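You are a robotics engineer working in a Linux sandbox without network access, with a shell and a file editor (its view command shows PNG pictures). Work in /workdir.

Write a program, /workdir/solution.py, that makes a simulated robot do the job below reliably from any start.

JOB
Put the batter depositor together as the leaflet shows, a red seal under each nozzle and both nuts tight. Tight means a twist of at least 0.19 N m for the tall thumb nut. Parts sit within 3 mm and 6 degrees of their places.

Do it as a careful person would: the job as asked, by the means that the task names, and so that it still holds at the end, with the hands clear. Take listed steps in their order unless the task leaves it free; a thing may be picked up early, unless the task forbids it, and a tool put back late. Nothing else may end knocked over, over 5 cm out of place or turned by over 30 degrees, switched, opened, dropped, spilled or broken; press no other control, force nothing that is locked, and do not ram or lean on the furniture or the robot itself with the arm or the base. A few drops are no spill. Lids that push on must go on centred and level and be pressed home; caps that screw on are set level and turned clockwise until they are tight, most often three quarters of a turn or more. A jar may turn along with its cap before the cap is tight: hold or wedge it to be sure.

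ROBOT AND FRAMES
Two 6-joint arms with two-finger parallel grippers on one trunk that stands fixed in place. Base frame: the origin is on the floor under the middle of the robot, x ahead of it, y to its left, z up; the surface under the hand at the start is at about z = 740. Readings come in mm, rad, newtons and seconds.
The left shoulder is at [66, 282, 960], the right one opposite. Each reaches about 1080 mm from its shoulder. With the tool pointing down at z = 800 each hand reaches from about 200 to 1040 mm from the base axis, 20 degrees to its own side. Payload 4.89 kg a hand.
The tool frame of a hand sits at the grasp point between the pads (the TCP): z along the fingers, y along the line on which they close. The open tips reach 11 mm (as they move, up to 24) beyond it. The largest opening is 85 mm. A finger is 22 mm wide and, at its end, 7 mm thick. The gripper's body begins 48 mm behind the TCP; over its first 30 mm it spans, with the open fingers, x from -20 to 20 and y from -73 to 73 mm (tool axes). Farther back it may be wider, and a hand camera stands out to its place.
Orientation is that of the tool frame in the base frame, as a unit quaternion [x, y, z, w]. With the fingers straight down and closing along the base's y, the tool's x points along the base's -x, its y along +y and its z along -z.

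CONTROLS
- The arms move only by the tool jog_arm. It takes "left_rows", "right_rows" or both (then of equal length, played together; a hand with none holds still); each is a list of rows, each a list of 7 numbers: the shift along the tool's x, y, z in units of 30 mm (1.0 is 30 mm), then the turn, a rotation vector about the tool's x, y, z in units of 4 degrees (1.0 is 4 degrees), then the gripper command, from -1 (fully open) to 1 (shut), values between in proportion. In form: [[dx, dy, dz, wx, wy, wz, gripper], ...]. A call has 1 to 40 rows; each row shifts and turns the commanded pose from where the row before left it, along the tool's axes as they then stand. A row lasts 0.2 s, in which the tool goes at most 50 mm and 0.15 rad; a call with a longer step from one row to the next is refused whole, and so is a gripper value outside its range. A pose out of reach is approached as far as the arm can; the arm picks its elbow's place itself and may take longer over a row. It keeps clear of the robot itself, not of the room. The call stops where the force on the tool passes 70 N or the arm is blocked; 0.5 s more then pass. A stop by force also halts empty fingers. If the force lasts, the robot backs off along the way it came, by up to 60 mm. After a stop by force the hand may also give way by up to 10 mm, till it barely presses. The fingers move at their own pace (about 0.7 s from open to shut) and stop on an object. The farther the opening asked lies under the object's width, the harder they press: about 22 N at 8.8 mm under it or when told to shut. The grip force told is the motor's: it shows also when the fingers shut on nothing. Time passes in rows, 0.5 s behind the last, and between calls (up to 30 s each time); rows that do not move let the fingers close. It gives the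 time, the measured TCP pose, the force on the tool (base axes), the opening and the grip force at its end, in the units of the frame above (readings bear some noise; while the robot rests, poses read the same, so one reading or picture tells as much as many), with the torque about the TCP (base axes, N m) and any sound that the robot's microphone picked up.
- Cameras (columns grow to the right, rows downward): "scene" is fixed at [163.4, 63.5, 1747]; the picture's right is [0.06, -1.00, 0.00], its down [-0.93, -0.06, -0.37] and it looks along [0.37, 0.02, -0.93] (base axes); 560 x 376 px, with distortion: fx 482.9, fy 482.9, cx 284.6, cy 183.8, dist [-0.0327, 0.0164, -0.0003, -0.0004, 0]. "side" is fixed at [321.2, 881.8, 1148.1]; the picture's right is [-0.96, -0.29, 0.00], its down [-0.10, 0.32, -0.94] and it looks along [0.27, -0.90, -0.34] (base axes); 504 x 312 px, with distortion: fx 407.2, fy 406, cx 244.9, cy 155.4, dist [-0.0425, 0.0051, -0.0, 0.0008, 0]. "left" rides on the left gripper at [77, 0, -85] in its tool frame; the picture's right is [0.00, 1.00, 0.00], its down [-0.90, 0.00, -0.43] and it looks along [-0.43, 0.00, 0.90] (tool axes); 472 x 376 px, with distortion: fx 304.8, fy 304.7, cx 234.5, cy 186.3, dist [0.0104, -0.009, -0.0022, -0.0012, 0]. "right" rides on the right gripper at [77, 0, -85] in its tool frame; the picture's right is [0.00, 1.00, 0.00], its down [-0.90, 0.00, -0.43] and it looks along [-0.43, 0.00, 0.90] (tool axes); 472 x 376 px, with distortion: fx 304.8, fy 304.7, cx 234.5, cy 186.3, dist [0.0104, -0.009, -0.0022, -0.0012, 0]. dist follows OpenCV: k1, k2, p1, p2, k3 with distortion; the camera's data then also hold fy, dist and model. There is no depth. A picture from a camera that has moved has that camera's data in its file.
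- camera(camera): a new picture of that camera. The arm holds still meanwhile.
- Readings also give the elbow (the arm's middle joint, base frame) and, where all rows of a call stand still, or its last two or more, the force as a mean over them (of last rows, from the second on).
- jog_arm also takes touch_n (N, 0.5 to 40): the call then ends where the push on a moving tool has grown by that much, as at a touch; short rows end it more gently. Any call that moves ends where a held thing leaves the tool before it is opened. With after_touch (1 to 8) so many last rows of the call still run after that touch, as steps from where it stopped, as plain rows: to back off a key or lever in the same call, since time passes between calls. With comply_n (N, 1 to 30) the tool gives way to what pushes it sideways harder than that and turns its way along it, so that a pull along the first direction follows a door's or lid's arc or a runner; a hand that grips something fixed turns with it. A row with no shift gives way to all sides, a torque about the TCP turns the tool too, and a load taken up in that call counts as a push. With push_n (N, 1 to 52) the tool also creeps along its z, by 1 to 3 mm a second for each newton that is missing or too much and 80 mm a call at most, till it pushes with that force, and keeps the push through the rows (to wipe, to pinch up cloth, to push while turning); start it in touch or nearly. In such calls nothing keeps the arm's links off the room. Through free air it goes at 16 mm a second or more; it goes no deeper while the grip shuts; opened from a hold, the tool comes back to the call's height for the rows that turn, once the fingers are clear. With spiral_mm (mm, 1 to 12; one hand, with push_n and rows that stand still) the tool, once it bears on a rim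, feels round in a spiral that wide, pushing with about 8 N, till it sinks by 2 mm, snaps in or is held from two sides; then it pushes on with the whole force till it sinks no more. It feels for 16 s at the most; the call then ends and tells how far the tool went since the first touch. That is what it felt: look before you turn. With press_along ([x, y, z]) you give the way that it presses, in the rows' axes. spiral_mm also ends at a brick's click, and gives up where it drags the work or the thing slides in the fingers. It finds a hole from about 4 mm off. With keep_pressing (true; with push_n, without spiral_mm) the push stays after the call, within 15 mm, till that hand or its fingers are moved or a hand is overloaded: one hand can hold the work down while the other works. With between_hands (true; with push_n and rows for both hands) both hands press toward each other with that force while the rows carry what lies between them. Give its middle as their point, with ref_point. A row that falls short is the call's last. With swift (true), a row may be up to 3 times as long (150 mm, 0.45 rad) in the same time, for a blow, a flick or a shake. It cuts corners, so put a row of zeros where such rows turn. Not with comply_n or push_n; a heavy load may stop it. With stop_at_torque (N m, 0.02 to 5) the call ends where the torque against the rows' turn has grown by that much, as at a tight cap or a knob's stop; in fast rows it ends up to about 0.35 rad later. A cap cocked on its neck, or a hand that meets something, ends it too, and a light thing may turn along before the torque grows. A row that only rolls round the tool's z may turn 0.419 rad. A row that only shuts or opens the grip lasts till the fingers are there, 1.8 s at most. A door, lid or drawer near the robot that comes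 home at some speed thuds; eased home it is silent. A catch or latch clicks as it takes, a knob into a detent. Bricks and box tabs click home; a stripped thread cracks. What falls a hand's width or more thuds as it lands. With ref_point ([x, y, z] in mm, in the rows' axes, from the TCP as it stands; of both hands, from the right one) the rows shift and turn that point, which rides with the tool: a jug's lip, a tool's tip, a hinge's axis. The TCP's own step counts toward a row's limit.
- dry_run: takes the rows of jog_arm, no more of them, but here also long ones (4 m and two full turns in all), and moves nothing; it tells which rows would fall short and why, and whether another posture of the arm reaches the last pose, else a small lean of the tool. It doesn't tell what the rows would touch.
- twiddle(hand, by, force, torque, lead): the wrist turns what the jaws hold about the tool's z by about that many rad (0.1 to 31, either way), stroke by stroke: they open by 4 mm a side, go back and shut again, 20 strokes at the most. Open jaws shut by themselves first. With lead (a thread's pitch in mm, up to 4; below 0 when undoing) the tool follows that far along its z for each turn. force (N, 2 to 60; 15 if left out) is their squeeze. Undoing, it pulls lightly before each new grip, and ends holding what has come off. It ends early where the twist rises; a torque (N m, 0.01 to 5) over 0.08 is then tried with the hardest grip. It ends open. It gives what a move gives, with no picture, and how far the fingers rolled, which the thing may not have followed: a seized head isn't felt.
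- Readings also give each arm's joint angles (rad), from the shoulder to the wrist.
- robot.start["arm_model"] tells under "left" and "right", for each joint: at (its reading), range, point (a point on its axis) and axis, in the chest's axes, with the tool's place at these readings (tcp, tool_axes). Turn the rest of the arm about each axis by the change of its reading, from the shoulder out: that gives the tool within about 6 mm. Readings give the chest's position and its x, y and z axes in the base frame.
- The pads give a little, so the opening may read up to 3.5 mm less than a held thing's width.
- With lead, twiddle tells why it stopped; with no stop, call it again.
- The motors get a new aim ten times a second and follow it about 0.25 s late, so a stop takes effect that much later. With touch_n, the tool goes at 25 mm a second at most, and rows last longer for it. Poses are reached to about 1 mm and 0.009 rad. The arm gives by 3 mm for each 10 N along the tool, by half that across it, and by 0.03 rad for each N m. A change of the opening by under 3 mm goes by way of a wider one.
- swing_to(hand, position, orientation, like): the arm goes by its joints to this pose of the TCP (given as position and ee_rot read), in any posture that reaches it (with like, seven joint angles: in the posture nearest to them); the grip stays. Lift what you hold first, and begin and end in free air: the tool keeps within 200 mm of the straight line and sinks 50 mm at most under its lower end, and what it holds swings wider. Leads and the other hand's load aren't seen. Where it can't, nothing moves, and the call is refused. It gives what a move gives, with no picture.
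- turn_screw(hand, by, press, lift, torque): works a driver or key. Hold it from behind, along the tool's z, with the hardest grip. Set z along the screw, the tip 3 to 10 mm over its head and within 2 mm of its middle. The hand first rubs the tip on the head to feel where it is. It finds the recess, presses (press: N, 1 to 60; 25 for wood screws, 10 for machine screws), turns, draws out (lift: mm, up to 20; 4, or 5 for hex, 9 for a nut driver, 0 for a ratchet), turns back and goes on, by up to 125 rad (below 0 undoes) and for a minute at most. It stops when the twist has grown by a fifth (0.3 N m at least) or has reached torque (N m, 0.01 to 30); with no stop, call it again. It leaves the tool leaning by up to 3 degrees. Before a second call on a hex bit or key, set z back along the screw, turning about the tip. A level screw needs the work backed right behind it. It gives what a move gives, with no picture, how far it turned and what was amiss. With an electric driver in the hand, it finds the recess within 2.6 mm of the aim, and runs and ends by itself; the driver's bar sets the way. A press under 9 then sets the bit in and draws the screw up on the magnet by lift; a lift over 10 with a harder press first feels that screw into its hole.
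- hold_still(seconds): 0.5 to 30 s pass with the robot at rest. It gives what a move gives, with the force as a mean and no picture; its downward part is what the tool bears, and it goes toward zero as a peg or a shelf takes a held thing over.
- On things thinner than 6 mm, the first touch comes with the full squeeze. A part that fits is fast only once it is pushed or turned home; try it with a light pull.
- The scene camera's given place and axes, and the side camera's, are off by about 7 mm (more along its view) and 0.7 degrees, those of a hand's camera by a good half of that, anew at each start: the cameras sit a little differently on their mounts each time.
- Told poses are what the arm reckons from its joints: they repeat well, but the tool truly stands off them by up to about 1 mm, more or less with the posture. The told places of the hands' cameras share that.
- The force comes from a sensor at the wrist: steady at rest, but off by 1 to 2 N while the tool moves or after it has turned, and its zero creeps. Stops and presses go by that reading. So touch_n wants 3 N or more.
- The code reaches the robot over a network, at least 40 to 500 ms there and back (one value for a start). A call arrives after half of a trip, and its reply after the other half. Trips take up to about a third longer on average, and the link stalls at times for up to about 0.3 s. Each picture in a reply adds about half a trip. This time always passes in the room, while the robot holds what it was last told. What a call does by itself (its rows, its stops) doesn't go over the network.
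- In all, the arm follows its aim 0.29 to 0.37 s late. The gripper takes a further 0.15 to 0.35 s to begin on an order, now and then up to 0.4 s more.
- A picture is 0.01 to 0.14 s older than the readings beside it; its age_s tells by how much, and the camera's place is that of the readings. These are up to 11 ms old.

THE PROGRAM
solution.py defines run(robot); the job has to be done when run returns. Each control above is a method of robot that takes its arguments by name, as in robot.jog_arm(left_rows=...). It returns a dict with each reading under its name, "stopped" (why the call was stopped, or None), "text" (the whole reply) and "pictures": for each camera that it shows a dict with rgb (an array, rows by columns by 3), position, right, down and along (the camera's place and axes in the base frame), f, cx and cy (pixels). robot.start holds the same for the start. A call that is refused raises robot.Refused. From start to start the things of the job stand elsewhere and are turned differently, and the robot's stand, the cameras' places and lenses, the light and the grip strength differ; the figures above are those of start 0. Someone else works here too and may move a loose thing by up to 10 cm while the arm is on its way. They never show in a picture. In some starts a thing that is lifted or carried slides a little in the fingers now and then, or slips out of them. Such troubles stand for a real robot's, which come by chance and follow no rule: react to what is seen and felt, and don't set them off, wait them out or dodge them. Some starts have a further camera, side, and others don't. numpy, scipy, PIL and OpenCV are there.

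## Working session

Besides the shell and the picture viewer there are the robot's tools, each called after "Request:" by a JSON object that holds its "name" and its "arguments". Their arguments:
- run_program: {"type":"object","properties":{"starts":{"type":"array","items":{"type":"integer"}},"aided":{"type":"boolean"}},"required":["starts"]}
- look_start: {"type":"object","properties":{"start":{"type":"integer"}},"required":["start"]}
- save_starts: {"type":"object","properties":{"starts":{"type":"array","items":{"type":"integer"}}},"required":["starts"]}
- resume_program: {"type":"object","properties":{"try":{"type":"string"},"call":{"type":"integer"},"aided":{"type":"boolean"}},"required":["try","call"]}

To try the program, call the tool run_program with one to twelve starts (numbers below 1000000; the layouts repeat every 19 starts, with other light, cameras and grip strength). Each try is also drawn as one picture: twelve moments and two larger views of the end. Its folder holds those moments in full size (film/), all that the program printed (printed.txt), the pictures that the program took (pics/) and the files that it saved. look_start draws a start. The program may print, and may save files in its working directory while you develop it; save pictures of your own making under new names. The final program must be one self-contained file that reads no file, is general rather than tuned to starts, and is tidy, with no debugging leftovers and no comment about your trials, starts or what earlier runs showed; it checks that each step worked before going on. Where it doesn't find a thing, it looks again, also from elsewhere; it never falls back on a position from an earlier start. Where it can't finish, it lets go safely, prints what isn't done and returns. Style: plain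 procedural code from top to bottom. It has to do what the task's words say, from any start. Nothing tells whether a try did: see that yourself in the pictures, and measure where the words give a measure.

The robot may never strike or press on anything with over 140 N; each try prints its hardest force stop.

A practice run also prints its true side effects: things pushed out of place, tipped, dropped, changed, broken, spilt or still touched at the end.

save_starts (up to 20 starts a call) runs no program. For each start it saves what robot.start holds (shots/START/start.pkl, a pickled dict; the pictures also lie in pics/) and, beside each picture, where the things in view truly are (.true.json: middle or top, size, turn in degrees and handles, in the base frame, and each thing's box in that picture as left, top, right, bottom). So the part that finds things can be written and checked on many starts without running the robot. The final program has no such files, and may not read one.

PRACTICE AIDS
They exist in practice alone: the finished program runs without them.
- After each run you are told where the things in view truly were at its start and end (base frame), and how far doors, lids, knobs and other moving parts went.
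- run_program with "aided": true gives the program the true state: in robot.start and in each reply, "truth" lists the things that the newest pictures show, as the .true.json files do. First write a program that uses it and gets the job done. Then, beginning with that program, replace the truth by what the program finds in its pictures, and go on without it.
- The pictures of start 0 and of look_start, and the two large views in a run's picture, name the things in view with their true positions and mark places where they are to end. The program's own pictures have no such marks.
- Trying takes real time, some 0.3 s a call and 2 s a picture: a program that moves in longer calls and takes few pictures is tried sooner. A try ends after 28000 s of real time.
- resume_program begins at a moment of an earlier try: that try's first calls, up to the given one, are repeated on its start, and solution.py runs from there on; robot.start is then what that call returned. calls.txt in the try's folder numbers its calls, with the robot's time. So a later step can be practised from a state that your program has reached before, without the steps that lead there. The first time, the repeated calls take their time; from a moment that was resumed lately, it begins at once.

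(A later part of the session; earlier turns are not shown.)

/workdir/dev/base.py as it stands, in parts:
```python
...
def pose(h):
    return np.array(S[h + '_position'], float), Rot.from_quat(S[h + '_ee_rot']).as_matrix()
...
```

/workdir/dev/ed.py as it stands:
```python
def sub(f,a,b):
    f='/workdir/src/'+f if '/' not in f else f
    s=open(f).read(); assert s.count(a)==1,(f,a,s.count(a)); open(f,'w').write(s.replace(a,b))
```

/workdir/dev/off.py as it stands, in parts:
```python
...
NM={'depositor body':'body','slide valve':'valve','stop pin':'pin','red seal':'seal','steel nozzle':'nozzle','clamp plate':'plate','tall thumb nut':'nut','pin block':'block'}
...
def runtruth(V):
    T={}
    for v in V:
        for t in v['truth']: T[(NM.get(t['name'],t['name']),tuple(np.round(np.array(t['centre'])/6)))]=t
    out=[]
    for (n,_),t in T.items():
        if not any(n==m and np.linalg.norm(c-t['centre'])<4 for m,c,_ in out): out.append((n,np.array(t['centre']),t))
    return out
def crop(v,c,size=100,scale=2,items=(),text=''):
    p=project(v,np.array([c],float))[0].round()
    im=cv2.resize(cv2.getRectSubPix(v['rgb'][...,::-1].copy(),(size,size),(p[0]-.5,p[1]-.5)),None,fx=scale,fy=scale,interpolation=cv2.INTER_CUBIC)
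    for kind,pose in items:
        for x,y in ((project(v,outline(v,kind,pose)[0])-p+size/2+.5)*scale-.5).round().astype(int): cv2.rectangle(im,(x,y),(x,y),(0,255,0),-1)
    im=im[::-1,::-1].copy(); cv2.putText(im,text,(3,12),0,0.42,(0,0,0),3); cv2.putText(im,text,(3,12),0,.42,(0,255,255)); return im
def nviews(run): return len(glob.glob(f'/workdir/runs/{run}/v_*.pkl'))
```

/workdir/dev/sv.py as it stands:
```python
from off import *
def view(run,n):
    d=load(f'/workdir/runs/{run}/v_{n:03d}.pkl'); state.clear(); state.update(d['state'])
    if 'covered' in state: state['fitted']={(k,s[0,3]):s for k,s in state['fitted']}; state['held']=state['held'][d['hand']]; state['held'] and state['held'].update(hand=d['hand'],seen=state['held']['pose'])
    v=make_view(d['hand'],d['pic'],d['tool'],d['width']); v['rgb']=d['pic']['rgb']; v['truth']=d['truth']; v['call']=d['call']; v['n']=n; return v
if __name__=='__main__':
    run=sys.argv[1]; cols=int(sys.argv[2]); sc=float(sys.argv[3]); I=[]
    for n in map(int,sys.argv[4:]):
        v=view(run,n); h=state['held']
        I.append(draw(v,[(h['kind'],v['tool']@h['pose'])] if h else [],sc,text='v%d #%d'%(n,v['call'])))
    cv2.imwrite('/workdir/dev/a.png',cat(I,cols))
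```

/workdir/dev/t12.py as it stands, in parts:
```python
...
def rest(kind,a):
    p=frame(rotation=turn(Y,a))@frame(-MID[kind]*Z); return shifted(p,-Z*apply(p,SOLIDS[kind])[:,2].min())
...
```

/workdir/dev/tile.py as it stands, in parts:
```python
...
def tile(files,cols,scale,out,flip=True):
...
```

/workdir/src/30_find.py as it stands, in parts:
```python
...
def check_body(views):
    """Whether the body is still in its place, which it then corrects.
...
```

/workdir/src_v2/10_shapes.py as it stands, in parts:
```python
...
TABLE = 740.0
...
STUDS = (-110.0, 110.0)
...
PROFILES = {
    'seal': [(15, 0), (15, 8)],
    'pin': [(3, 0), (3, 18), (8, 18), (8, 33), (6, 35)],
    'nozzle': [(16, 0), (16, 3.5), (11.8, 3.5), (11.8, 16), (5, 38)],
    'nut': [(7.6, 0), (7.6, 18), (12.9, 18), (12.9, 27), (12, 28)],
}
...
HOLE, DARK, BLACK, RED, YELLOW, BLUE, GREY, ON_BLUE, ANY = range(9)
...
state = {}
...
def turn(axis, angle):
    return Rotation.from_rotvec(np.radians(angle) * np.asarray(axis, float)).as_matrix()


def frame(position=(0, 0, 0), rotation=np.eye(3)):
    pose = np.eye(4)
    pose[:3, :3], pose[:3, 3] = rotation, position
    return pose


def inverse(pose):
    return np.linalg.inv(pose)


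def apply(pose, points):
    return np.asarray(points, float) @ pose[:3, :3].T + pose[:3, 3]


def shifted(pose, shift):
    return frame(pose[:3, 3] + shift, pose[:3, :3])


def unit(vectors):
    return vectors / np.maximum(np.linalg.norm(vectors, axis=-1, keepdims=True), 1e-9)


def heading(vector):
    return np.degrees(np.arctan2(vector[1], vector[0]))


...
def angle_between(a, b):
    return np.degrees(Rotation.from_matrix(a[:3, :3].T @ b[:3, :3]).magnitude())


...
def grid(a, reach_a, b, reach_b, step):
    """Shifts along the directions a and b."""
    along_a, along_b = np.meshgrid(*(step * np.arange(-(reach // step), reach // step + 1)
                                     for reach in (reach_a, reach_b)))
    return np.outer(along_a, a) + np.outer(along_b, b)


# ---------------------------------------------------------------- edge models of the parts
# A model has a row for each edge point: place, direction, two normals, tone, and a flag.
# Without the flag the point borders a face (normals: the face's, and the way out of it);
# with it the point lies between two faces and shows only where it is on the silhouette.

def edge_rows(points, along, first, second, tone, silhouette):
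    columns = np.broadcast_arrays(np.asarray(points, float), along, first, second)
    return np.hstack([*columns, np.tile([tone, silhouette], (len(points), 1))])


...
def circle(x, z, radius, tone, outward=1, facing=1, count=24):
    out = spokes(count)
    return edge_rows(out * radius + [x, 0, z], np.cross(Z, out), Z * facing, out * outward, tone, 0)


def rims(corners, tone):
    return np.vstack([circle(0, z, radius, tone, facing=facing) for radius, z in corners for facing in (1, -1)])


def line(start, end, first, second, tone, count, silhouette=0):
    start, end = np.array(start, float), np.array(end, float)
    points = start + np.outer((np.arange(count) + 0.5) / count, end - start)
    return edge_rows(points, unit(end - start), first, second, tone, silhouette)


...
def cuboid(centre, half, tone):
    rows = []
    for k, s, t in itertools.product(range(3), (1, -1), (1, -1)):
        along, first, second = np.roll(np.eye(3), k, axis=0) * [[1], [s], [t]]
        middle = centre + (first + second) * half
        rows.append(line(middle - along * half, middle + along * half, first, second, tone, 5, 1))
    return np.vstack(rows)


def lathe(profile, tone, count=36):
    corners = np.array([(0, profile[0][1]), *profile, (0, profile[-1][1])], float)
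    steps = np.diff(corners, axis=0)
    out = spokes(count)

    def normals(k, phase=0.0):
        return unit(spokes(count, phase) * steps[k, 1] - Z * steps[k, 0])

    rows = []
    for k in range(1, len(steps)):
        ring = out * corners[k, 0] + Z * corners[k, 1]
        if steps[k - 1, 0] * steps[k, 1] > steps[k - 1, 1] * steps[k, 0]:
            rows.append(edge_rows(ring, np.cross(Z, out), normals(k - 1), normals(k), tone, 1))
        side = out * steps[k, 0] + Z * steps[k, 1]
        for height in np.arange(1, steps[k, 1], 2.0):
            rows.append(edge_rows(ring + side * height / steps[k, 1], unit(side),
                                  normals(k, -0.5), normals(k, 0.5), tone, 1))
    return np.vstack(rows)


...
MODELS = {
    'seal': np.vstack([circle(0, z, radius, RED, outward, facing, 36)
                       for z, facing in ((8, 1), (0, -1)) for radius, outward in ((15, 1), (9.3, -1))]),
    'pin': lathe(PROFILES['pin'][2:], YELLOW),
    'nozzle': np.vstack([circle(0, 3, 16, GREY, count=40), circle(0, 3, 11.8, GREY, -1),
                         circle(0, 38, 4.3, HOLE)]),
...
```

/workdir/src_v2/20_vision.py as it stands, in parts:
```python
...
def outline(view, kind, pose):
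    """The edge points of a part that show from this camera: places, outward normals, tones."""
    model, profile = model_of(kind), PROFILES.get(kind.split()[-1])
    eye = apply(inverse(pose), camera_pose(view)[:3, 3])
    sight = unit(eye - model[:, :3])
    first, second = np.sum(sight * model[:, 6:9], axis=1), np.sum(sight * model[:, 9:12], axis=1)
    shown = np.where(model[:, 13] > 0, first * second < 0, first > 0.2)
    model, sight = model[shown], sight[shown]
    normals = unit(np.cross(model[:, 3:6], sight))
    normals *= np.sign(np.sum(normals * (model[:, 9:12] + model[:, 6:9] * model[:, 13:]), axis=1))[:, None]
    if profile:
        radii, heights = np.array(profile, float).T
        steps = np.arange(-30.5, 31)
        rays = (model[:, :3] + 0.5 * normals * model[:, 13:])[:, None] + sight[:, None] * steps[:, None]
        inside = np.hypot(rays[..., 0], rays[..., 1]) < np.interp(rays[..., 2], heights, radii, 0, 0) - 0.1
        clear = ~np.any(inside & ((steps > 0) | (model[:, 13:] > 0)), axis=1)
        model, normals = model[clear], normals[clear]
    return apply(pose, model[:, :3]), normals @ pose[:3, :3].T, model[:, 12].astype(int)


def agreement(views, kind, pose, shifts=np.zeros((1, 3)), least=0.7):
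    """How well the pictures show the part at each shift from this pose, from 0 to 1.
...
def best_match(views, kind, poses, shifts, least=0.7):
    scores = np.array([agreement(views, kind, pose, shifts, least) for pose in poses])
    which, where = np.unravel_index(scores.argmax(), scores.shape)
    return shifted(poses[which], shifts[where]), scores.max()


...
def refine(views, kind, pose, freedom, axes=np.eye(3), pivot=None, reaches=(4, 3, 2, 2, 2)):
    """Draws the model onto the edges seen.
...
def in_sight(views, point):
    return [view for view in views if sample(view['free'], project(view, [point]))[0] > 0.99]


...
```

View /workdir/dev/a.png

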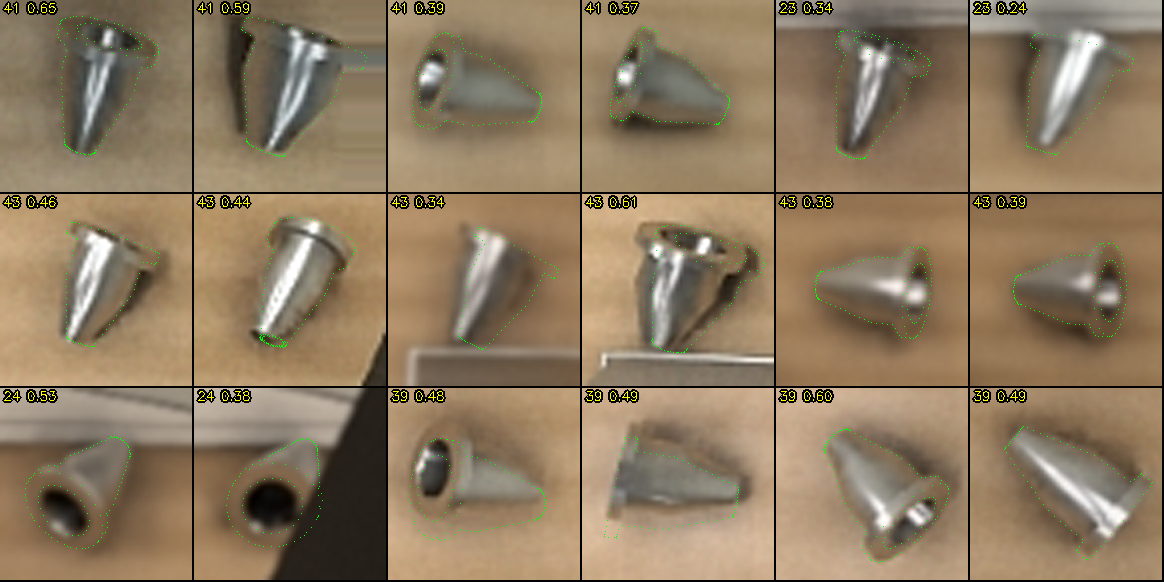

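```bash
cd /workdir/dev && python3 - <<'E'
from ed import sub
sub('20_vision.py',"""    first, second = np.sum(sight * model[:, 6:9], axis=1), np.sum(sight * model[:, 9:12], axis=1)
    shown = np.where(model[:, 13] > 0, first * second < 0, first > 0.2)
    model, sight = model[shown], sight[shown]
    normals = unit(np.cross(model[:, 3:6], sight))
    normals *= np.sign(np.sum(normals * (model[:, 9:12] + model[:, 6:9] * model[:, 13:]), axis=1))[:, None]
    if profile:
        radii, heights = np.array(profile, float).T
        steps = np.arange(-30.5, 31)
        rays = (model[:, :3] + 0.5 * normals * model[:, 13:])[:, None] + sight[:, None] * steps[:, None]
        inside = np.hypot(rays[..., 0], rays[..., 1]) < np.interp(rays[..., 2], heights, radii, 0, 0) - 0.1
        clear = ~np.any(inside & ((steps > 0) | (model[:, 13:] > 0)), axis=1)
""","""    faces = np.array([model[:, 6:9], model[:, 9:12]])
    facing = np.sum(sight * faces, axis=2)
    mirrored_rise = (2 * facing[..., None] * faces - sight) @ pose[2, :3]
    first, second = np.where(model[:, 13] == SHEEN, np.minimum(facing, mirrored_rise), facing)
    shown = np.where(model[:, 13] == BORDER, first > 0.2, first * second < 0)
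    model, sight = model[shown], sight[shown]
    normals = unit(np.cross(model[:, 3:6], sight))
    normals *= np.sign(np.sum(normals * (model[:, 9:12] + model[:, 6:9] * (model[:, 13:] != BORDER)), axis=1))[:, None]
    if profile:
        radii, heights = np.array(profile, float).T
        steps, outermost = np.arange(-30.5, 31), model[:, 13:] == SILHOUETTE
        rays = (model[:, :3] + 0.5 * normals * outermost)[:, None] + sight[:, None] * steps[:, None]
        inside = np.hypot(rays[..., 0], rays[..., 1]) < np.interp(rays[..., 2], heights, radii, 0, 0) - 0.1
        clear = ~np.any(inside & ((steps > 0) | outermost), axis=1)
""")
sub('10_shapes.py',"""# A model has a row for each edge point: place, direction, two normals, tone, and a flag.
# Without the flag the point borders a face (normals: the face's, and the way out of it);
# with it the point lies between two faces and shows only where it is on the silhouette.

def edge_rows(points, along, first, second, tone, silhouette):
    columns = np.broadcast_arrays(np.asarray(points, float), along, first, second)
    return np.hstack([*columns, np.tile([tone, silhouette], (len(points), 1))])
""","""# A model has a row for each edge point: place, direction, two normals, tone, and sort of edge.
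# A BORDER shows with its face (normals: the face's, and the way out of it). The others lie between
# two faces and show where the SILHOUETTE is, or where the SHEEN of the ceiling on bright steel ends.
BORDER, SILHOUETTE, SHEEN = range(3)


def edge_rows(points, along, first, second, tone, sort):
    columns = np.broadcast_arrays(np.asarray(points, float), along, first, second)
    return np.hstack([*columns, np.tile([tone, sort], (len(points), 1))])
""")
sub('10_shapes.py',"out * outward, tone, 0)","out * outward, tone, BORDER)")
sub('10_shapes.py',"tone, count, silhouette=0):","tone, count, sort=BORDER):")
sub('10_shapes.py',"first, second, tone, silhouette)","first, second, tone, sort)")
sub('10_shapes.py',"""        middle = centre + (first + second) * half
        rows.append(line(middle - along * half, middle + along * half, first, second, tone, 5, 1))""","""        middle, count = centre + (first + second) * half, max(int(along @ half / 5), 5)
        rows.append(line(middle - along * half, middle + along * half, first, second, tone, count, SILHOUETTE))""")
sub('10_shapes.py',"def lathe(profile, tone, count=36):","def lathe(profile, tone, count=36, sort=SILHOUETTE):")
sub('10_shapes.py',"normals(k), tone, 1))","normals(k), tone, sort))")
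sub('10_shapes.py',"normals(k, 0.5), tone, 1))","normals(k, 0.5), tone, sort))")
E
cat > t13.py <<'E'
exec(open('t12.py').read().split('for run,off')[0])
I=[];kind='nozzle'
MODELS['a nozzle']=np.vstack([lathe(PROFILES['nozzle'],GREY,72,SHEEN)])
MODELS['b nozzle']=np.vstack([lathe(PROFILES['nozzle'],GREY,36,SHEEN),rims([(9.6,0),(4.2,38)],HOLE)])
m=lathe(PROFILES['nozzle'],GREY,72,SHEEN); side=m[np.abs(m[:,5])>0.5]
MODELS['c nozzle']=np.vstack([side,side,MODELS['b nozzle']])
MODELS['d nozzle']=np.vstack([side,side,lathe(PROFILES['nozzle'],ANY),rims([(9.6,0),(4.2,38)],HOLE)])
for run,off in [(r.split(':')[0],int(r.split(':')[1])) for r in sys.argv[2:]]:
    N=nviews(run)-off; V=[view(run,n) for n in range(N-12,N)]; T=runtruth(V)
    for n,c,t in T:
        if n==kind and t['tilt']>100:
          near=sorted(in_sight(V,c),key=lambda v:np.linalg.norm(v['told'][:3,3]-c))[:5]
          for M in 'abcd':
            M+=' nozzle'
            p,s=best_match(near,M,[frame([*c[:2],TABLE],turn(Z,y))@rest(kind,109) for y in range(0,360,10)],grid(X,10,Y,10,1))
            p=refine(near,M,p,np.array([3,3,1,0,0,10.]))
            print(M[0],'%.2f e%.1f y%4.0f'%(agreement(near,M,p)[0],np.linalg.norm(apply(p,19*Z)-c),heading(p[:3,2])),end='  ')
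            if M[0]==sys.argv[1]:
              for v in (near[0],near[-1]): I+=[crop(v,c,48,4,[(M,p)],'%s %.2f'%(run[-2:],agreement([v],M,p)[0]))]
          print(run)
cv2.imwrite('a.png',cat(I[:18],6))
E
python3 t13.py c 017_start41:0 016_start23:4 017_start43:0 016_start24:4 017_start39:0 017_start40:0 017_start38:0 017_start51:0
```

```text
a 0.51 e0.9 y 166  b 0.57 e0.8 y 166  c 0.68 e1.1 y 165  d 0.69 e0.6 y 166  017_start41
a 0.59 e1.7 y-102  b 0.61 e1.5 y-101  c 0.72 e1.6 y-101  d 0.64 e1.0 y-102  017_start41
a 0.55 e1.4 y 158  b 0.60 e1.4 y 160  c 0.74 e1.1 y 158  d 0.62 e1.1 y 159  016_start23
a 0.67 e1.6 y 148  b 0.75 e1.1 y 149  c 0.84 e1.4 y 147  d 0.68 e0.7 y 152  017_start43
a 0.50 e2.4 y 151  b 0.63 e1.6 y 152  c 0.75 e1.3 y 150  d 0.67 e0.9 y 154  017_start43
a 0.60 e0.8 y  72  b 0.62 e0.5 y  71  c 0.75 e1.0 y  74  d 0.61 e0.4 y  73  017_start43
a 0.27 e4.0 y 141  b 0.45 e1.2 y -35  c 0.49 e1.8 y -35  d 0.55 e1.7 y -32  016_start24
a 0.53 e1.4 y-101  b 0.61 e1.3 y-102  c 0.71 e1.4 y-102  d 0.64 e1.2 y-102  017_start39
a 0.59 e2.5 y  48  b 0.65 e1.5 y  47  c 0.75 e1.8 y  48  d 0.71 e1.1 y  47  017_start39
a 0.48 e0.8 y-112  b 0.59 e0.9 y-112  c 0.68 e1.0 y-112  d 0.63 e1.2 y-110  017_start40
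a 0.46 e2.2 y 171  b 0.58 e1.0 y 171  c 0.68 e1.6 y 167  d 0.74 e0.8 y 170  017_start40
a 0.58 e2.3 y  99  b 0.66 e2.5 y 100  c 0.80 e1.5 y 101  d 0.67 e0.2 y  98  017_start38
a 0.62 e1.9 y-100  b 0.63 e2.4 y-103  c 0.76 e2.5 y-104  d 0.58 e1.8 y-104  017_start51
```

View /workdir/dev/a.png

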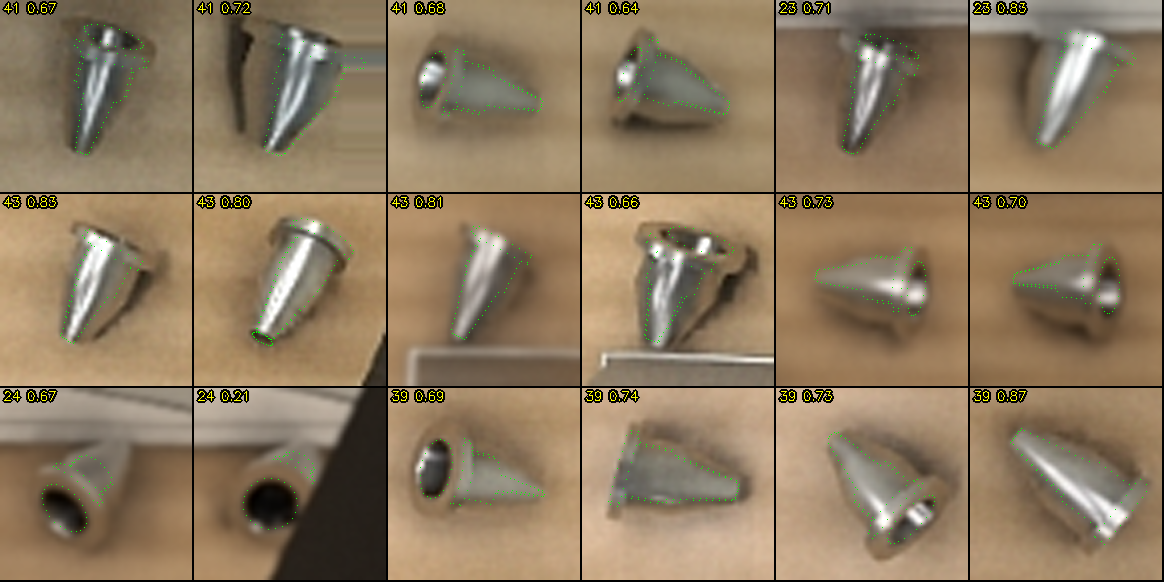

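```bash
cd /workdir/dev && cat > t14.py <<'E'
from sv import *
import re
CZ={'seal':(0,0,4),'pin':(0,0,17.5),'nozzle':(0,0,19),'nut':(0,0,14),'plate':(0,0,4),'valve':(-1,0,14)}
def new(view,model,lat=0.15):
    held = state['held']
    pose, axes = view['tool'] @ held['pose'], view['tool'][:3, :3]
    pivot = apply(view['tool'], 18 * Z)
    slides = grid(X, 0, Z, 14, 0.5)
    options = []
    for angle in np.arange(-3, 4) * (5 if held['kind'] in PROFILES else 2):
        turned = frame(pivot, turn(axes[:, 1], angle)) @ frame(-pivot) @ pose
        scores = agreement([view], model, turned, slides, 0.3) - 0.006*np.abs(slides[:,2]) - 0.015 * abs(angle)
        options.append((scores.max(), shifted(turned, slides[scores.argmax()])))
    b=max(options, key=lambda option: option[0])
    seen = refine([view], model, b[1], np.array([lat, 0.3, 1.5, 0, .5, 0]), axes, pivot,reaches=(2,2,2))
    return seen,b[0]
R={}
for d in sorted(glob.glob('/workdir/runs/01[56]_*')):
    for n in re.findall(r'seen_in_hand v(\d+)',open(d+'/log.txt').read()):
        v=view(d.split('/')[-1],int(n)); h=state['held']; k=h['kind']; p=v['tool']@h['pose']; c=apply(p,CZ[k])
        T=[t for t in v['truth'] if NM.get(t['name'])==k]; t=min(T,key=lambda t:np.linalg.norm(t['centre']-c)); e=(t['centre']-c)[2]+state['calibrated'][h['hand']]-TABLE
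        s,sc=new(v,'loose '+k); m=apply(s,CZ[k])-c
        R.setdefault(k,[]).append((e,m[2],*(m@v['tool'][:3,:2]),angle_between(s,p),sc,int(d.split('start')[1]),int(n)))
for k,r in R.items():
    r=np.array(r); d=r[:,1]-r[:,0]; print(k,len(r),'true z mean %.1f sd %.1f | seen mean %.1f sd %.1f | err sd %.1f max %.1f'%(np.median(r[:,0]),r[:,0].std(),np.median(r[:,1]),r[:,1].std(),d.std(),np.abs(d).max()),'ang max %.1f'%r[:,4].max(),'score',np.percentile(r[:,5],[0,50]))
    print(r[(np.abs(r[:,0])>1.8)|(np.abs(r[:,1])>1.8)].round(1))
E
python3 t14.py
```

```text
valve 16 true z mean 0.0 sd 0.5 | seen mean 0.6 sd 0.7 | err sd 0.6 max 1.5 ang max 0.5 score [0.83 0.94]
[]
pin 16 true z mean -0.1 sd 0.7 | seen mean 0.2 sd 0.8 | err sd 0.9 max 1.9 ang max 0.4 score [0.35 0.43]
[[-1.7 -2.   0.2 -0.2  0.4  0.4 30.  33. ]]
seal 64 true z mean 0.8 sd 0.8 | seen mean 1.0 sd 1.0 | err sd 0.8 max 2.2 ang max 5.0 score [0.3  0.61]
[[ 2.7  3.8 -0.1 -0.6  0.2  0.5  1.  52. ]
 [ 0.9  2.   0.3 -0.6  4.7  0.5  1.  55. ]
 [ 1.9  3.   0.3 -0.6  4.8  0.3  1.  58. ]
 [ 0.3  2.5 -0.  -0.4  0.1  0.4  1.  61. ]
 [ 1.8  3.1  0.3  0.7  4.9  0.4 15.  42. ]
 [ 2.3  3.5  0.3  0.6  5.   0.4 21.  46. ]
 [ 1.4  2.  -0.1  0.1  0.2  0.6 23.  46. ]
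 [ 0.2  2.   0.3 -0.1  4.8  0.6 25.  40. ]
 [ 0.9  2.  -0.  -0.   0.1  0.4 25.  43. ]
 [ 1.3  2.6  0.3 -0.3  4.8  0.5 29.  40. ]
 [ 0.7  2.2  0.2 -0.5  4.9  0.4 29.  46. ]
 [ 3.8  5.   0.3  0.2  4.7  0.6 30.  37. ]]
nozzle 59 true z mean 0.2 sd 1.7 | seen mean 0.0 sd 1.4 | err sd 0.7 max 3.6 ang max 0.4 score [0.45 0.77]
[[-10.   -9.4   0.   -0.2   0.2   0.5  21.   52. ]
 [ -5.9  -2.2  -0.1  -0.    0.1   0.5  21.   56. ]
 [ -2.2  -2.3  -0.   -0.3   0.3   0.6  21.   76. ]
 [ -3.5  -2.3  -0.    0.3   0.1   0.6  29.   52. ]
 [ -2.8  -2.9   0.   -0.2   0.1   0.9  30.   49. ]]
plate 12 true z mean -0.2 sd 0.5 | seen mean 0.1 sd 0.7 | err sd 0.7 max 1.2 ang max 0.7 score [0.58 0.76]
[]
nut 24 true z mean 0.2 sd 0.9 | seen mean 0.2 sd 0.9 | err sd 0.7 max 1.5 ang max 0.4 score [0.78 0.85]
[[ 0.7  2.   0.   0.4  0.1  0.8  1.  79. ]
 [ 3.3  3.8  0.   0.   0.2  0.9 27.  84. ]]
```

```bash
cd /workdir/dev && cat > t15.py <<'E'
from sv import *
import re
R={};I=[]
FR={'valve': [3, 0.5, 0.3, 0, 0, 0], 'plate': [0.5, 0.5, 3, 1, 1, 0.3]}
for d in sorted(glob.glob('/workdir/runs/01[56]_*')):
    txt=open(d+'/log.txt').read(); run=d.split('/')[-1]
    for vs,k,x,z in re.findall(r'measure_seat \[(.*?)\] (\w+) <(\S+) \S+ (\S+)',txt):
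        if k not in ('pin','valve'): continue
        V=[view(run,int(n[1:])) for n in vs.split()]
        if len(V)>1: check_body(V)
        pose=state['body']@frame([float(x),0,float(z)]); m='handle' if k=='valve' else 'pin'
        f=refine(V,m,pose,np.array(FR.get(k,[.6,.6,1.5,0,0,0])),pose[:3,:3])
        R.setdefault((k,len(V)),[]).append([*(inverse(pose)@f)[:3,3],*[agreement([v],m,f,least=.4)[0] for v in V]])
        if run in('016_start26','016_start29'): I+=[crop(v,apply(pose,MODELS[m][:,:3].mean(0)),100 if len(V)==1 else 66,2 if len(V)==1 else 3,[(m,pose)])[:198,:198] for v in V]
for k,r in R.items(): print(k,len(r),'\n',np.percentile(r,[0,50,100],axis=0))
cv2.imwrite('a.png',cat(I,8))
E
python3 t15.py
```

```text
('valve', 1) 16 
 [[-1.55 -0.1  -0.05  0.48]
 [ 1.45  0.38 -0.02  0.66]
 [ 2.44  0.92 -0.01  0.75]]
('pin', 1) 16 
 [[-1.39 -2.57 -2.07  0.19]
 [-0.01 -1.01 -0.38  0.84]
 [ 0.52  2.14  3.54  0.98]]
('valve', 3) 9 
 [[-0.35 -0.95 -0.08  0.44  0.43  0.44]
 [ 1.13 -0.46  0.    0.49  0.48  0.48]
 [ 2.22  0.24  0.11  0.55  0.54  0.52]]
('pin', 3) 10 
 [[-1.66 -0.59 -0.93  0.14  0.41  0.51]
 [ 0.65  0.12 -0.14  0.27  0.57  0.56]
 [ 1.87  1.22  0.65  0.52  0.65  0.72]]
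```

View /workdir/dev/a.png

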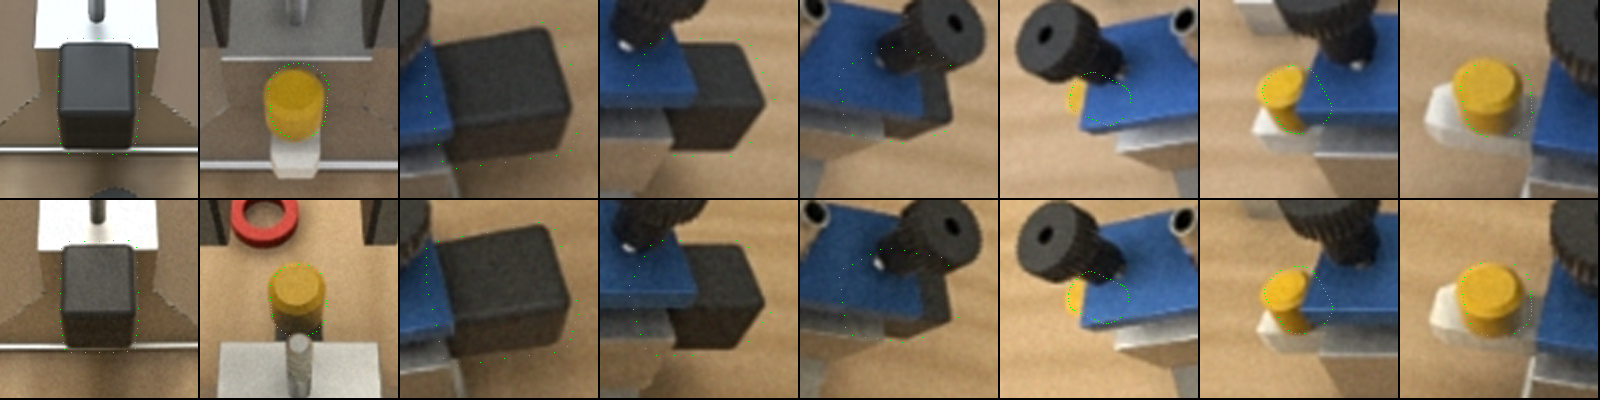

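```bash
cd /workdir/dev && cat > t11.py <<'E'
from sv import *
I=[]
for run,n in (('016_start30',33),('016_start21',33),('015_start12',33),('016_start30',37),('016_start25',40),('016_start21',52),('016_start21',56),('016_start25',80),('016_start32',83),('016_start26',83)):
    v=view(run,n); h=state['held']; p=v['tool']@h['pose']
    if h['kind']=='nut':
        MODELS['stud']=np.vstack([lathe([(3,94),(3,105),(2.3,106)],ON_BLUE,24)]); x=min(STUDS,key=lambda x:np.linalg.norm(apply(state['body'],x*X)-p[:3,3])); q=state['body']@frame(x*X)
        I.append(crop(v,apply(q,100*Z),60,4,[('stud',q)]))
    else: I.append(crop(v,apply(p,12*Z),120,2,[('loose '+h['kind'],p)]))
cv2.imwrite('a.png',cat(I,5))
E
python3 t11.py
```

```text
(no output)
```

View /workdir/dev/a.png

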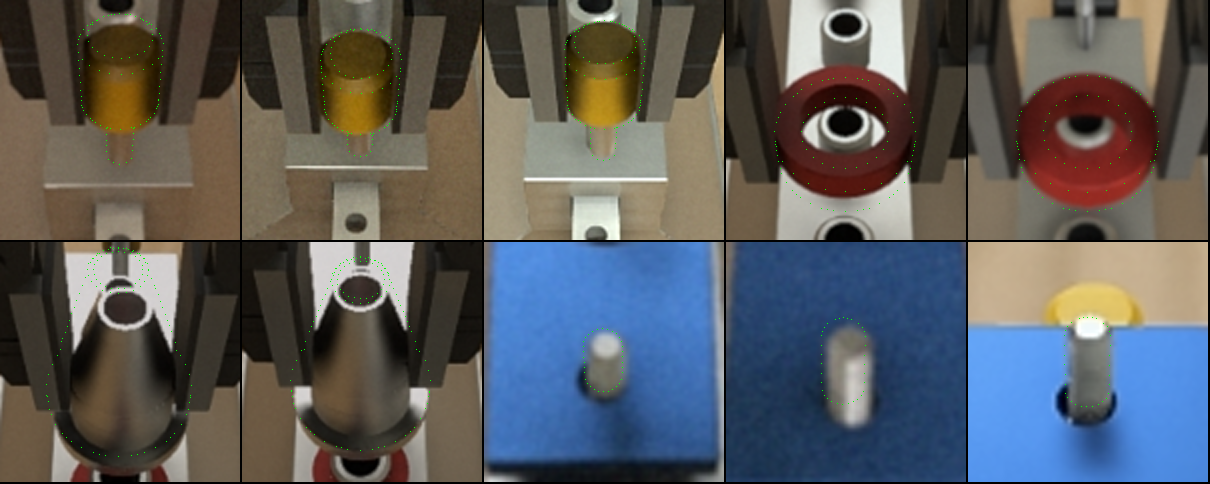

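```bash
cd /workdir; ls; wc -l src/*; cat src/10_shapes.py
```

```text
dev
pics
runs
shots
solution.py
src
src_v1
src_v2
start0
  218 src/10_shapes.py
  185 src/20_vision.py
  148 src/30_find.py
  285 src/40_motion.py
  397 src/50_task.py
 1233 total
"""Puts the batter depositor together: valve, stop pin, seals, nozzles, clamp plate, nuts.

Lengths are in mm and angles in degrees. A pose is a 4 x 4 matrix in the base frame. A part's
own frame lies in the middle of its underside, with z up and x along its length.
"""
import itertools

import cv2
import numpy as np
from scipy.optimize import least_squares
from scipy.spatial.transform import Rotation

X, Y, Z = np.eye(3)
HANDS = ('left', 'right')
SIDE = {'left': 1, 'right': -1}
TABLE = 740.0
SHOULDER = np.array([60.0, 420.0, 960.0])
LENS = np.array([77.0, 0.0, -85.0])
GAZE = np.array([-0.431, 0.0, 0.902])
# A finger as boxes: half width, inner and outer face from the pad, back and front end from the tip.
FINGER = ((11, 0, 7.5, 38, 0), (8, 1, 14, 38, 13), (14, 4, 32, 56, 36))

PORTS = (-63.0, -21.0, 21.0, 63.0)
STUDS = (-110.0, 110.0)
BODY_END, BORE_FLOOR, DECK, SPIGOT_TOP, STUD_TOP = 124.0, 50.0, 72.0, 88.0, 106.0
NOZZLE_SEAT, PLATE_SEAT, NUT_SEAT, THREAD_START = 80.0, 84.0, 92.0, 98.0
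PIN_HOLE, VALVE_TIP, PIN_SEAT = 137.0, 152.0, 44.0
LEAFLET_LEAN = 55.0

# Outer profiles of the round parts, as (radius, height) from the foot upward.
PROFILES = {
    'seal': [(15, 0), (15, 8)],
    'pin': [(3, 0), (3, 18), (8, 18), (8, 33), (6, 35)],
    'nozzle': [(16, 0), (16, 3.5), (11.8, 3.5), (11.8, 16), (5, 38)],
    'nut': [(7.6, 0), (7.6, 18), (12.9, 18), (12.9, 27), (12, 28)],
}

# A tone is a weighting of red, green and blue (the table's colour being 1, 1, 1) that rises
# toward the inside of an edge, and the level that its logarithm must pass there. An edge of the
# tone ANY may rise or fall.
HOLE, DARK, BLACK, RED, YELLOW, BLUE, GREY, ON_BLUE, ANY = range(9)
TONE_WEIGHTS = np.array([[-.4, -.35, -.25], [-.7, -.3, 0], [0, -.4, -.6], [1, -1, 0], [0, 1, -1],
                         [-1, 0, 1], [-1, 0, 1], [1, 0, -.5], [.3, .35, .35]], np.float32)
TONE_LEVELS = np.array([-9, 0.7, 0.2, 0.5, 0.7, 1.8, 0.2, -9, -9], np.float32)

# What is known during a run: readings, camera corrections, the parts' poses, the progress.
state = {}


# ---------------------------------------------------------------- geometry

def turn(axis, angle):
    return Rotation.from_rotvec(np.radians(angle) * np.asarray(axis, float)).as_matrix()


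def frame(position=(0, 0, 0), rotation=np.eye(3)):
    pose = np.eye(4)
    pose[:3, :3], pose[:3, 3] = rotation, position
    return pose


def inverse(pose):
    return np.linalg.inv(pose)


def apply(pose, points):
    return np.asarray(points, float) @ pose[:3, :3].T + pose[:3, 3]


def shifted(pose, shift):
    return frame(pose[:3, 3] + shift, pose[:3, :3])


def unit(vectors):
    return vectors / np.maximum(np.linalg.norm(vectors, axis=-1, keepdims=True), 1e-9)


def heading(vector):
    return np.degrees(np.arctan2(vector[1], vector[0]))


def wrapped(angle):
    return (angle + 180) % 360 - 180


def distance(a, b):
    return np.linalg.norm(a[:3, 3] - b[:3, 3])


def angle_between(a, b):
    return np.degrees(Rotation.from_matrix(a[:3, :3].T @ b[:3, :3]).magnitude())


def tilt(pose):
    return np.degrees(np.arccos(np.clip(pose[2, 2], -1, 1)))


def grid(a, reach_a, b, reach_b, step):
    """Shifts along the directions a and b."""
    along_a, along_b = np.meshgrid(*(step * np.arange(-(reach // step), reach // step + 1)
                                     for reach in (reach_a, reach_b)))
    return np.outer(along_a, a) + np.outer(along_b, b)


# ---------------------------------------------------------------- edge models of the parts
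# A model has a row for each edge point: place, direction, two normals, tone, and sort of edge.
# A BORDER shows with its face (normals: the face's, and the way out of it). The others lie between
# two faces and show where the SILHOUETTE is, or where the SHEEN of the ceiling on bright steel ends.
BORDER, SILHOUETTE, SHEEN = range(3)


def edge_rows(points, along, first, second, tone, sort):
    columns = np.broadcast_arrays(np.asarray(points, float), along, first, second)
    return np.hstack([*columns, np.tile([tone, sort], (len(points), 1))])


def spokes(count, phase=0.0):
    angles = (np.arange(count) + phase) * 2 * np.pi / count
    return np.outer(np.cos(angles), X) + np.outer(np.sin(angles), Y)


def circle(x, z, radius, tone, outward=1, facing=1, count=24):
    out = spokes(count)
    return edge_rows(out * radius + [x, 0, z], np.cross(Z, out), Z * facing, out * outward, tone, BORDER)


def rims(corners, tone):
    return np.vstack([circle(0, z, radius, tone, facing=facing) for radius, z in corners for facing in (1, -1)])


def line(start, end, first, second, tone, count, sort=BORDER):
    start, end = np.array(start, float), np.array(end, float)
    points = start + np.outer((np.arange(count) + 0.5) / count, end - start)
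    return edge_rows(points, unit(end - start), first, second, tone, sort)


def rectangle(x0, x1, half_width, z, tone, count, end_count):
    return np.vstack(
        [line((x0, s * half_width, z), (x1, s * half_width, z), Z, s * Y, tone, count) for s in (1, -1)]
        + [line((x, -half_width, z), (x, half_width, z), Z, s * X, tone, end_count)
           for x, s in ((x0, -1), (x1, 1))])


def cuboid(centre, half, tone):
    rows = []
    for k, s, t in itertools.product(range(3), (1, -1), (1, -1)):
        along, first, second = np.roll(np.eye(3), k, axis=0) * [[1], [s], [t]]
        middle, count = centre + (first + second) * half, max(int(along @ half / 5), 5)
        rows.append(line(middle - along * half, middle + along * half, first, second, tone, count, SILHOUETTE))
    return np.vstack(rows)


def lathe(profile, tone, count=36, sort=SILHOUETTE):
    corners = np.array([(0, profile[0][1]), *profile, (0, profile[-1][1])], float)
    steps = np.diff(corners, axis=0)
    out = spokes(count)

    def normals(k, phase=0.0):
        return unit(spokes(count, phase) * steps[k, 1] - Z * steps[k, 0])

    rows = []
    for k in range(1, len(steps)):
        ring = out * corners[k, 0] + Z * corners[k, 1]
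        if steps[k - 1, 0] * steps[k, 1] > steps[k - 1, 1] * steps[k, 0]:
            rows.append(edge_rows(ring, np.cross(Z, out), normals(k - 1), normals(k), tone, sort))
        side = out * steps[k, 0] + Z * steps[k, 1]
        for height in np.arange(1, steps[k, 1], 2.0):
            rows.append(edge_rows(ring + side * height / steps[k, 1], unit(side),
                                  normals(k, -0.5), normals(k, 0.5), tone, sort))
    return np.vstack(rows)


HANDLE = cuboid(np.array([-139, 0, 14]), np.array([15, 13, 14]), DARK)
MODELS = {
    'seal': np.vstack([circle(0, z, radius, RED, outward, facing, 36)
                       for z, facing in ((8, 1), (0, -1)) for radius, outward in ((15, 1), (9.3, -1))]),
    'pin': lathe(PROFILES['pin'][2:], YELLOW),
    'nozzle': np.vstack([circle(0, 3, 16, GREY, count=40), circle(0, 3, 11.8, GREY, -1),
                         circle(0, 38, 4.3, HOLE)]),
    'nut': np.vstack([lathe(PROFILES['nut'], DARK), rims([(3, 0), (3, 28)], HOLE)]),
    'valve': np.vstack([circle(x, 12, 4.2, HOLE, count=16) for x in PORTS]
                       + [circle(PIN_HOLE, 12, 3.3, HOLE, count=16), rectangle(-110, 146, 7.1, 12, GREY, 32, 0), HANDLE]),
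    'plate': np.vstack([circle(x, 8, 12.5, BLUE, -1) for x in PORTS]
                       + [circle(x, 8, 4, BLUE, -1, count=12) for x in STUDS]
                       + [rectangle(-124, 124, 19, 8, BLUE, 40, 6)]),
    'casting': np.vstack([rectangle(-BODY_END, BODY_END, 21.5, DECK, GREY, 8, 8), rectangle(-132, 132, 58, 3, GREY, 8, 16)]),
    'handle': HANDLE,
    'block': np.vstack([circle(0, 22, 3.5, HOLE, count=16),
                        cuboid(np.array([0, 0, 11]), np.array([25, 25, 11]), GREY)]),
    'leaflet': np.vstack([line((0, -210, 0), (0, 210, 0), Z, -X, GREY, 40)]
                         + [line((0, s * 210, 0), (150, s * 210, 0), Z, s * Y, GREY, 20) for s in (1, -1)]),
    'spigot': circle(0, 0, 6, HOLE, count=32),
    'pin hole': np.vstack([circle(0, 0, 3.3, HOLE), rectangle(-8, 11, 7.1, 0, GREY, 6, 0)]),
}

# Models for a part that is in the hand or toppled: they hold from any side and in any light.
MODELS.update({
    'loose seal': np.vstack([lathe(PROFILES['seal'], RED), rims([(15, 8), (9.3, 8), (15, 0), (9.3, 0)], ANY)]),
    'loose pin': np.vstack([MODELS['pin'], lathe([(3, 0), (3, 15)], ANY, 12), rims(PROFILES['pin'][2:], ANY)]),
    'loose nozzle': np.vstack([lathe(PROFILES['nozzle'], ANY), rims([(16, 0), (10.5, 0), (5.2, 38)], ANY),
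                               rims([(4.2, 38)], HOLE)]),
    'loose nut': np.vstack([lathe(PROFILES['nut'], BLACK), rims([(3, 0), (3, 28)], HOLE), rims([(12, 28)], ANY)]),
    'loose valve': MODELS['valve'],
    'loose plate': np.where(np.arange(14) == 12, ANY, MODELS['plate']),
})


def mouth(x):
    """Height and radius of the hole seen at a port: the spigot's, or that of the nozzle which covers it."""
    return (NOZZLE_SEAT + 38, 4.3) if ('nozzle', x) in state['fitted'] else (SPIGOT_TOP, 6)


def model_of(kind):
    if kind == 'mouths':
        return np.vstack([circle(x, *mouth(x), HOLE) for x in PORTS])
    if kind == 'body':
        return np.vstack([model_of('mouths'), MODELS['casting']])
    return MODELS[kind]
```

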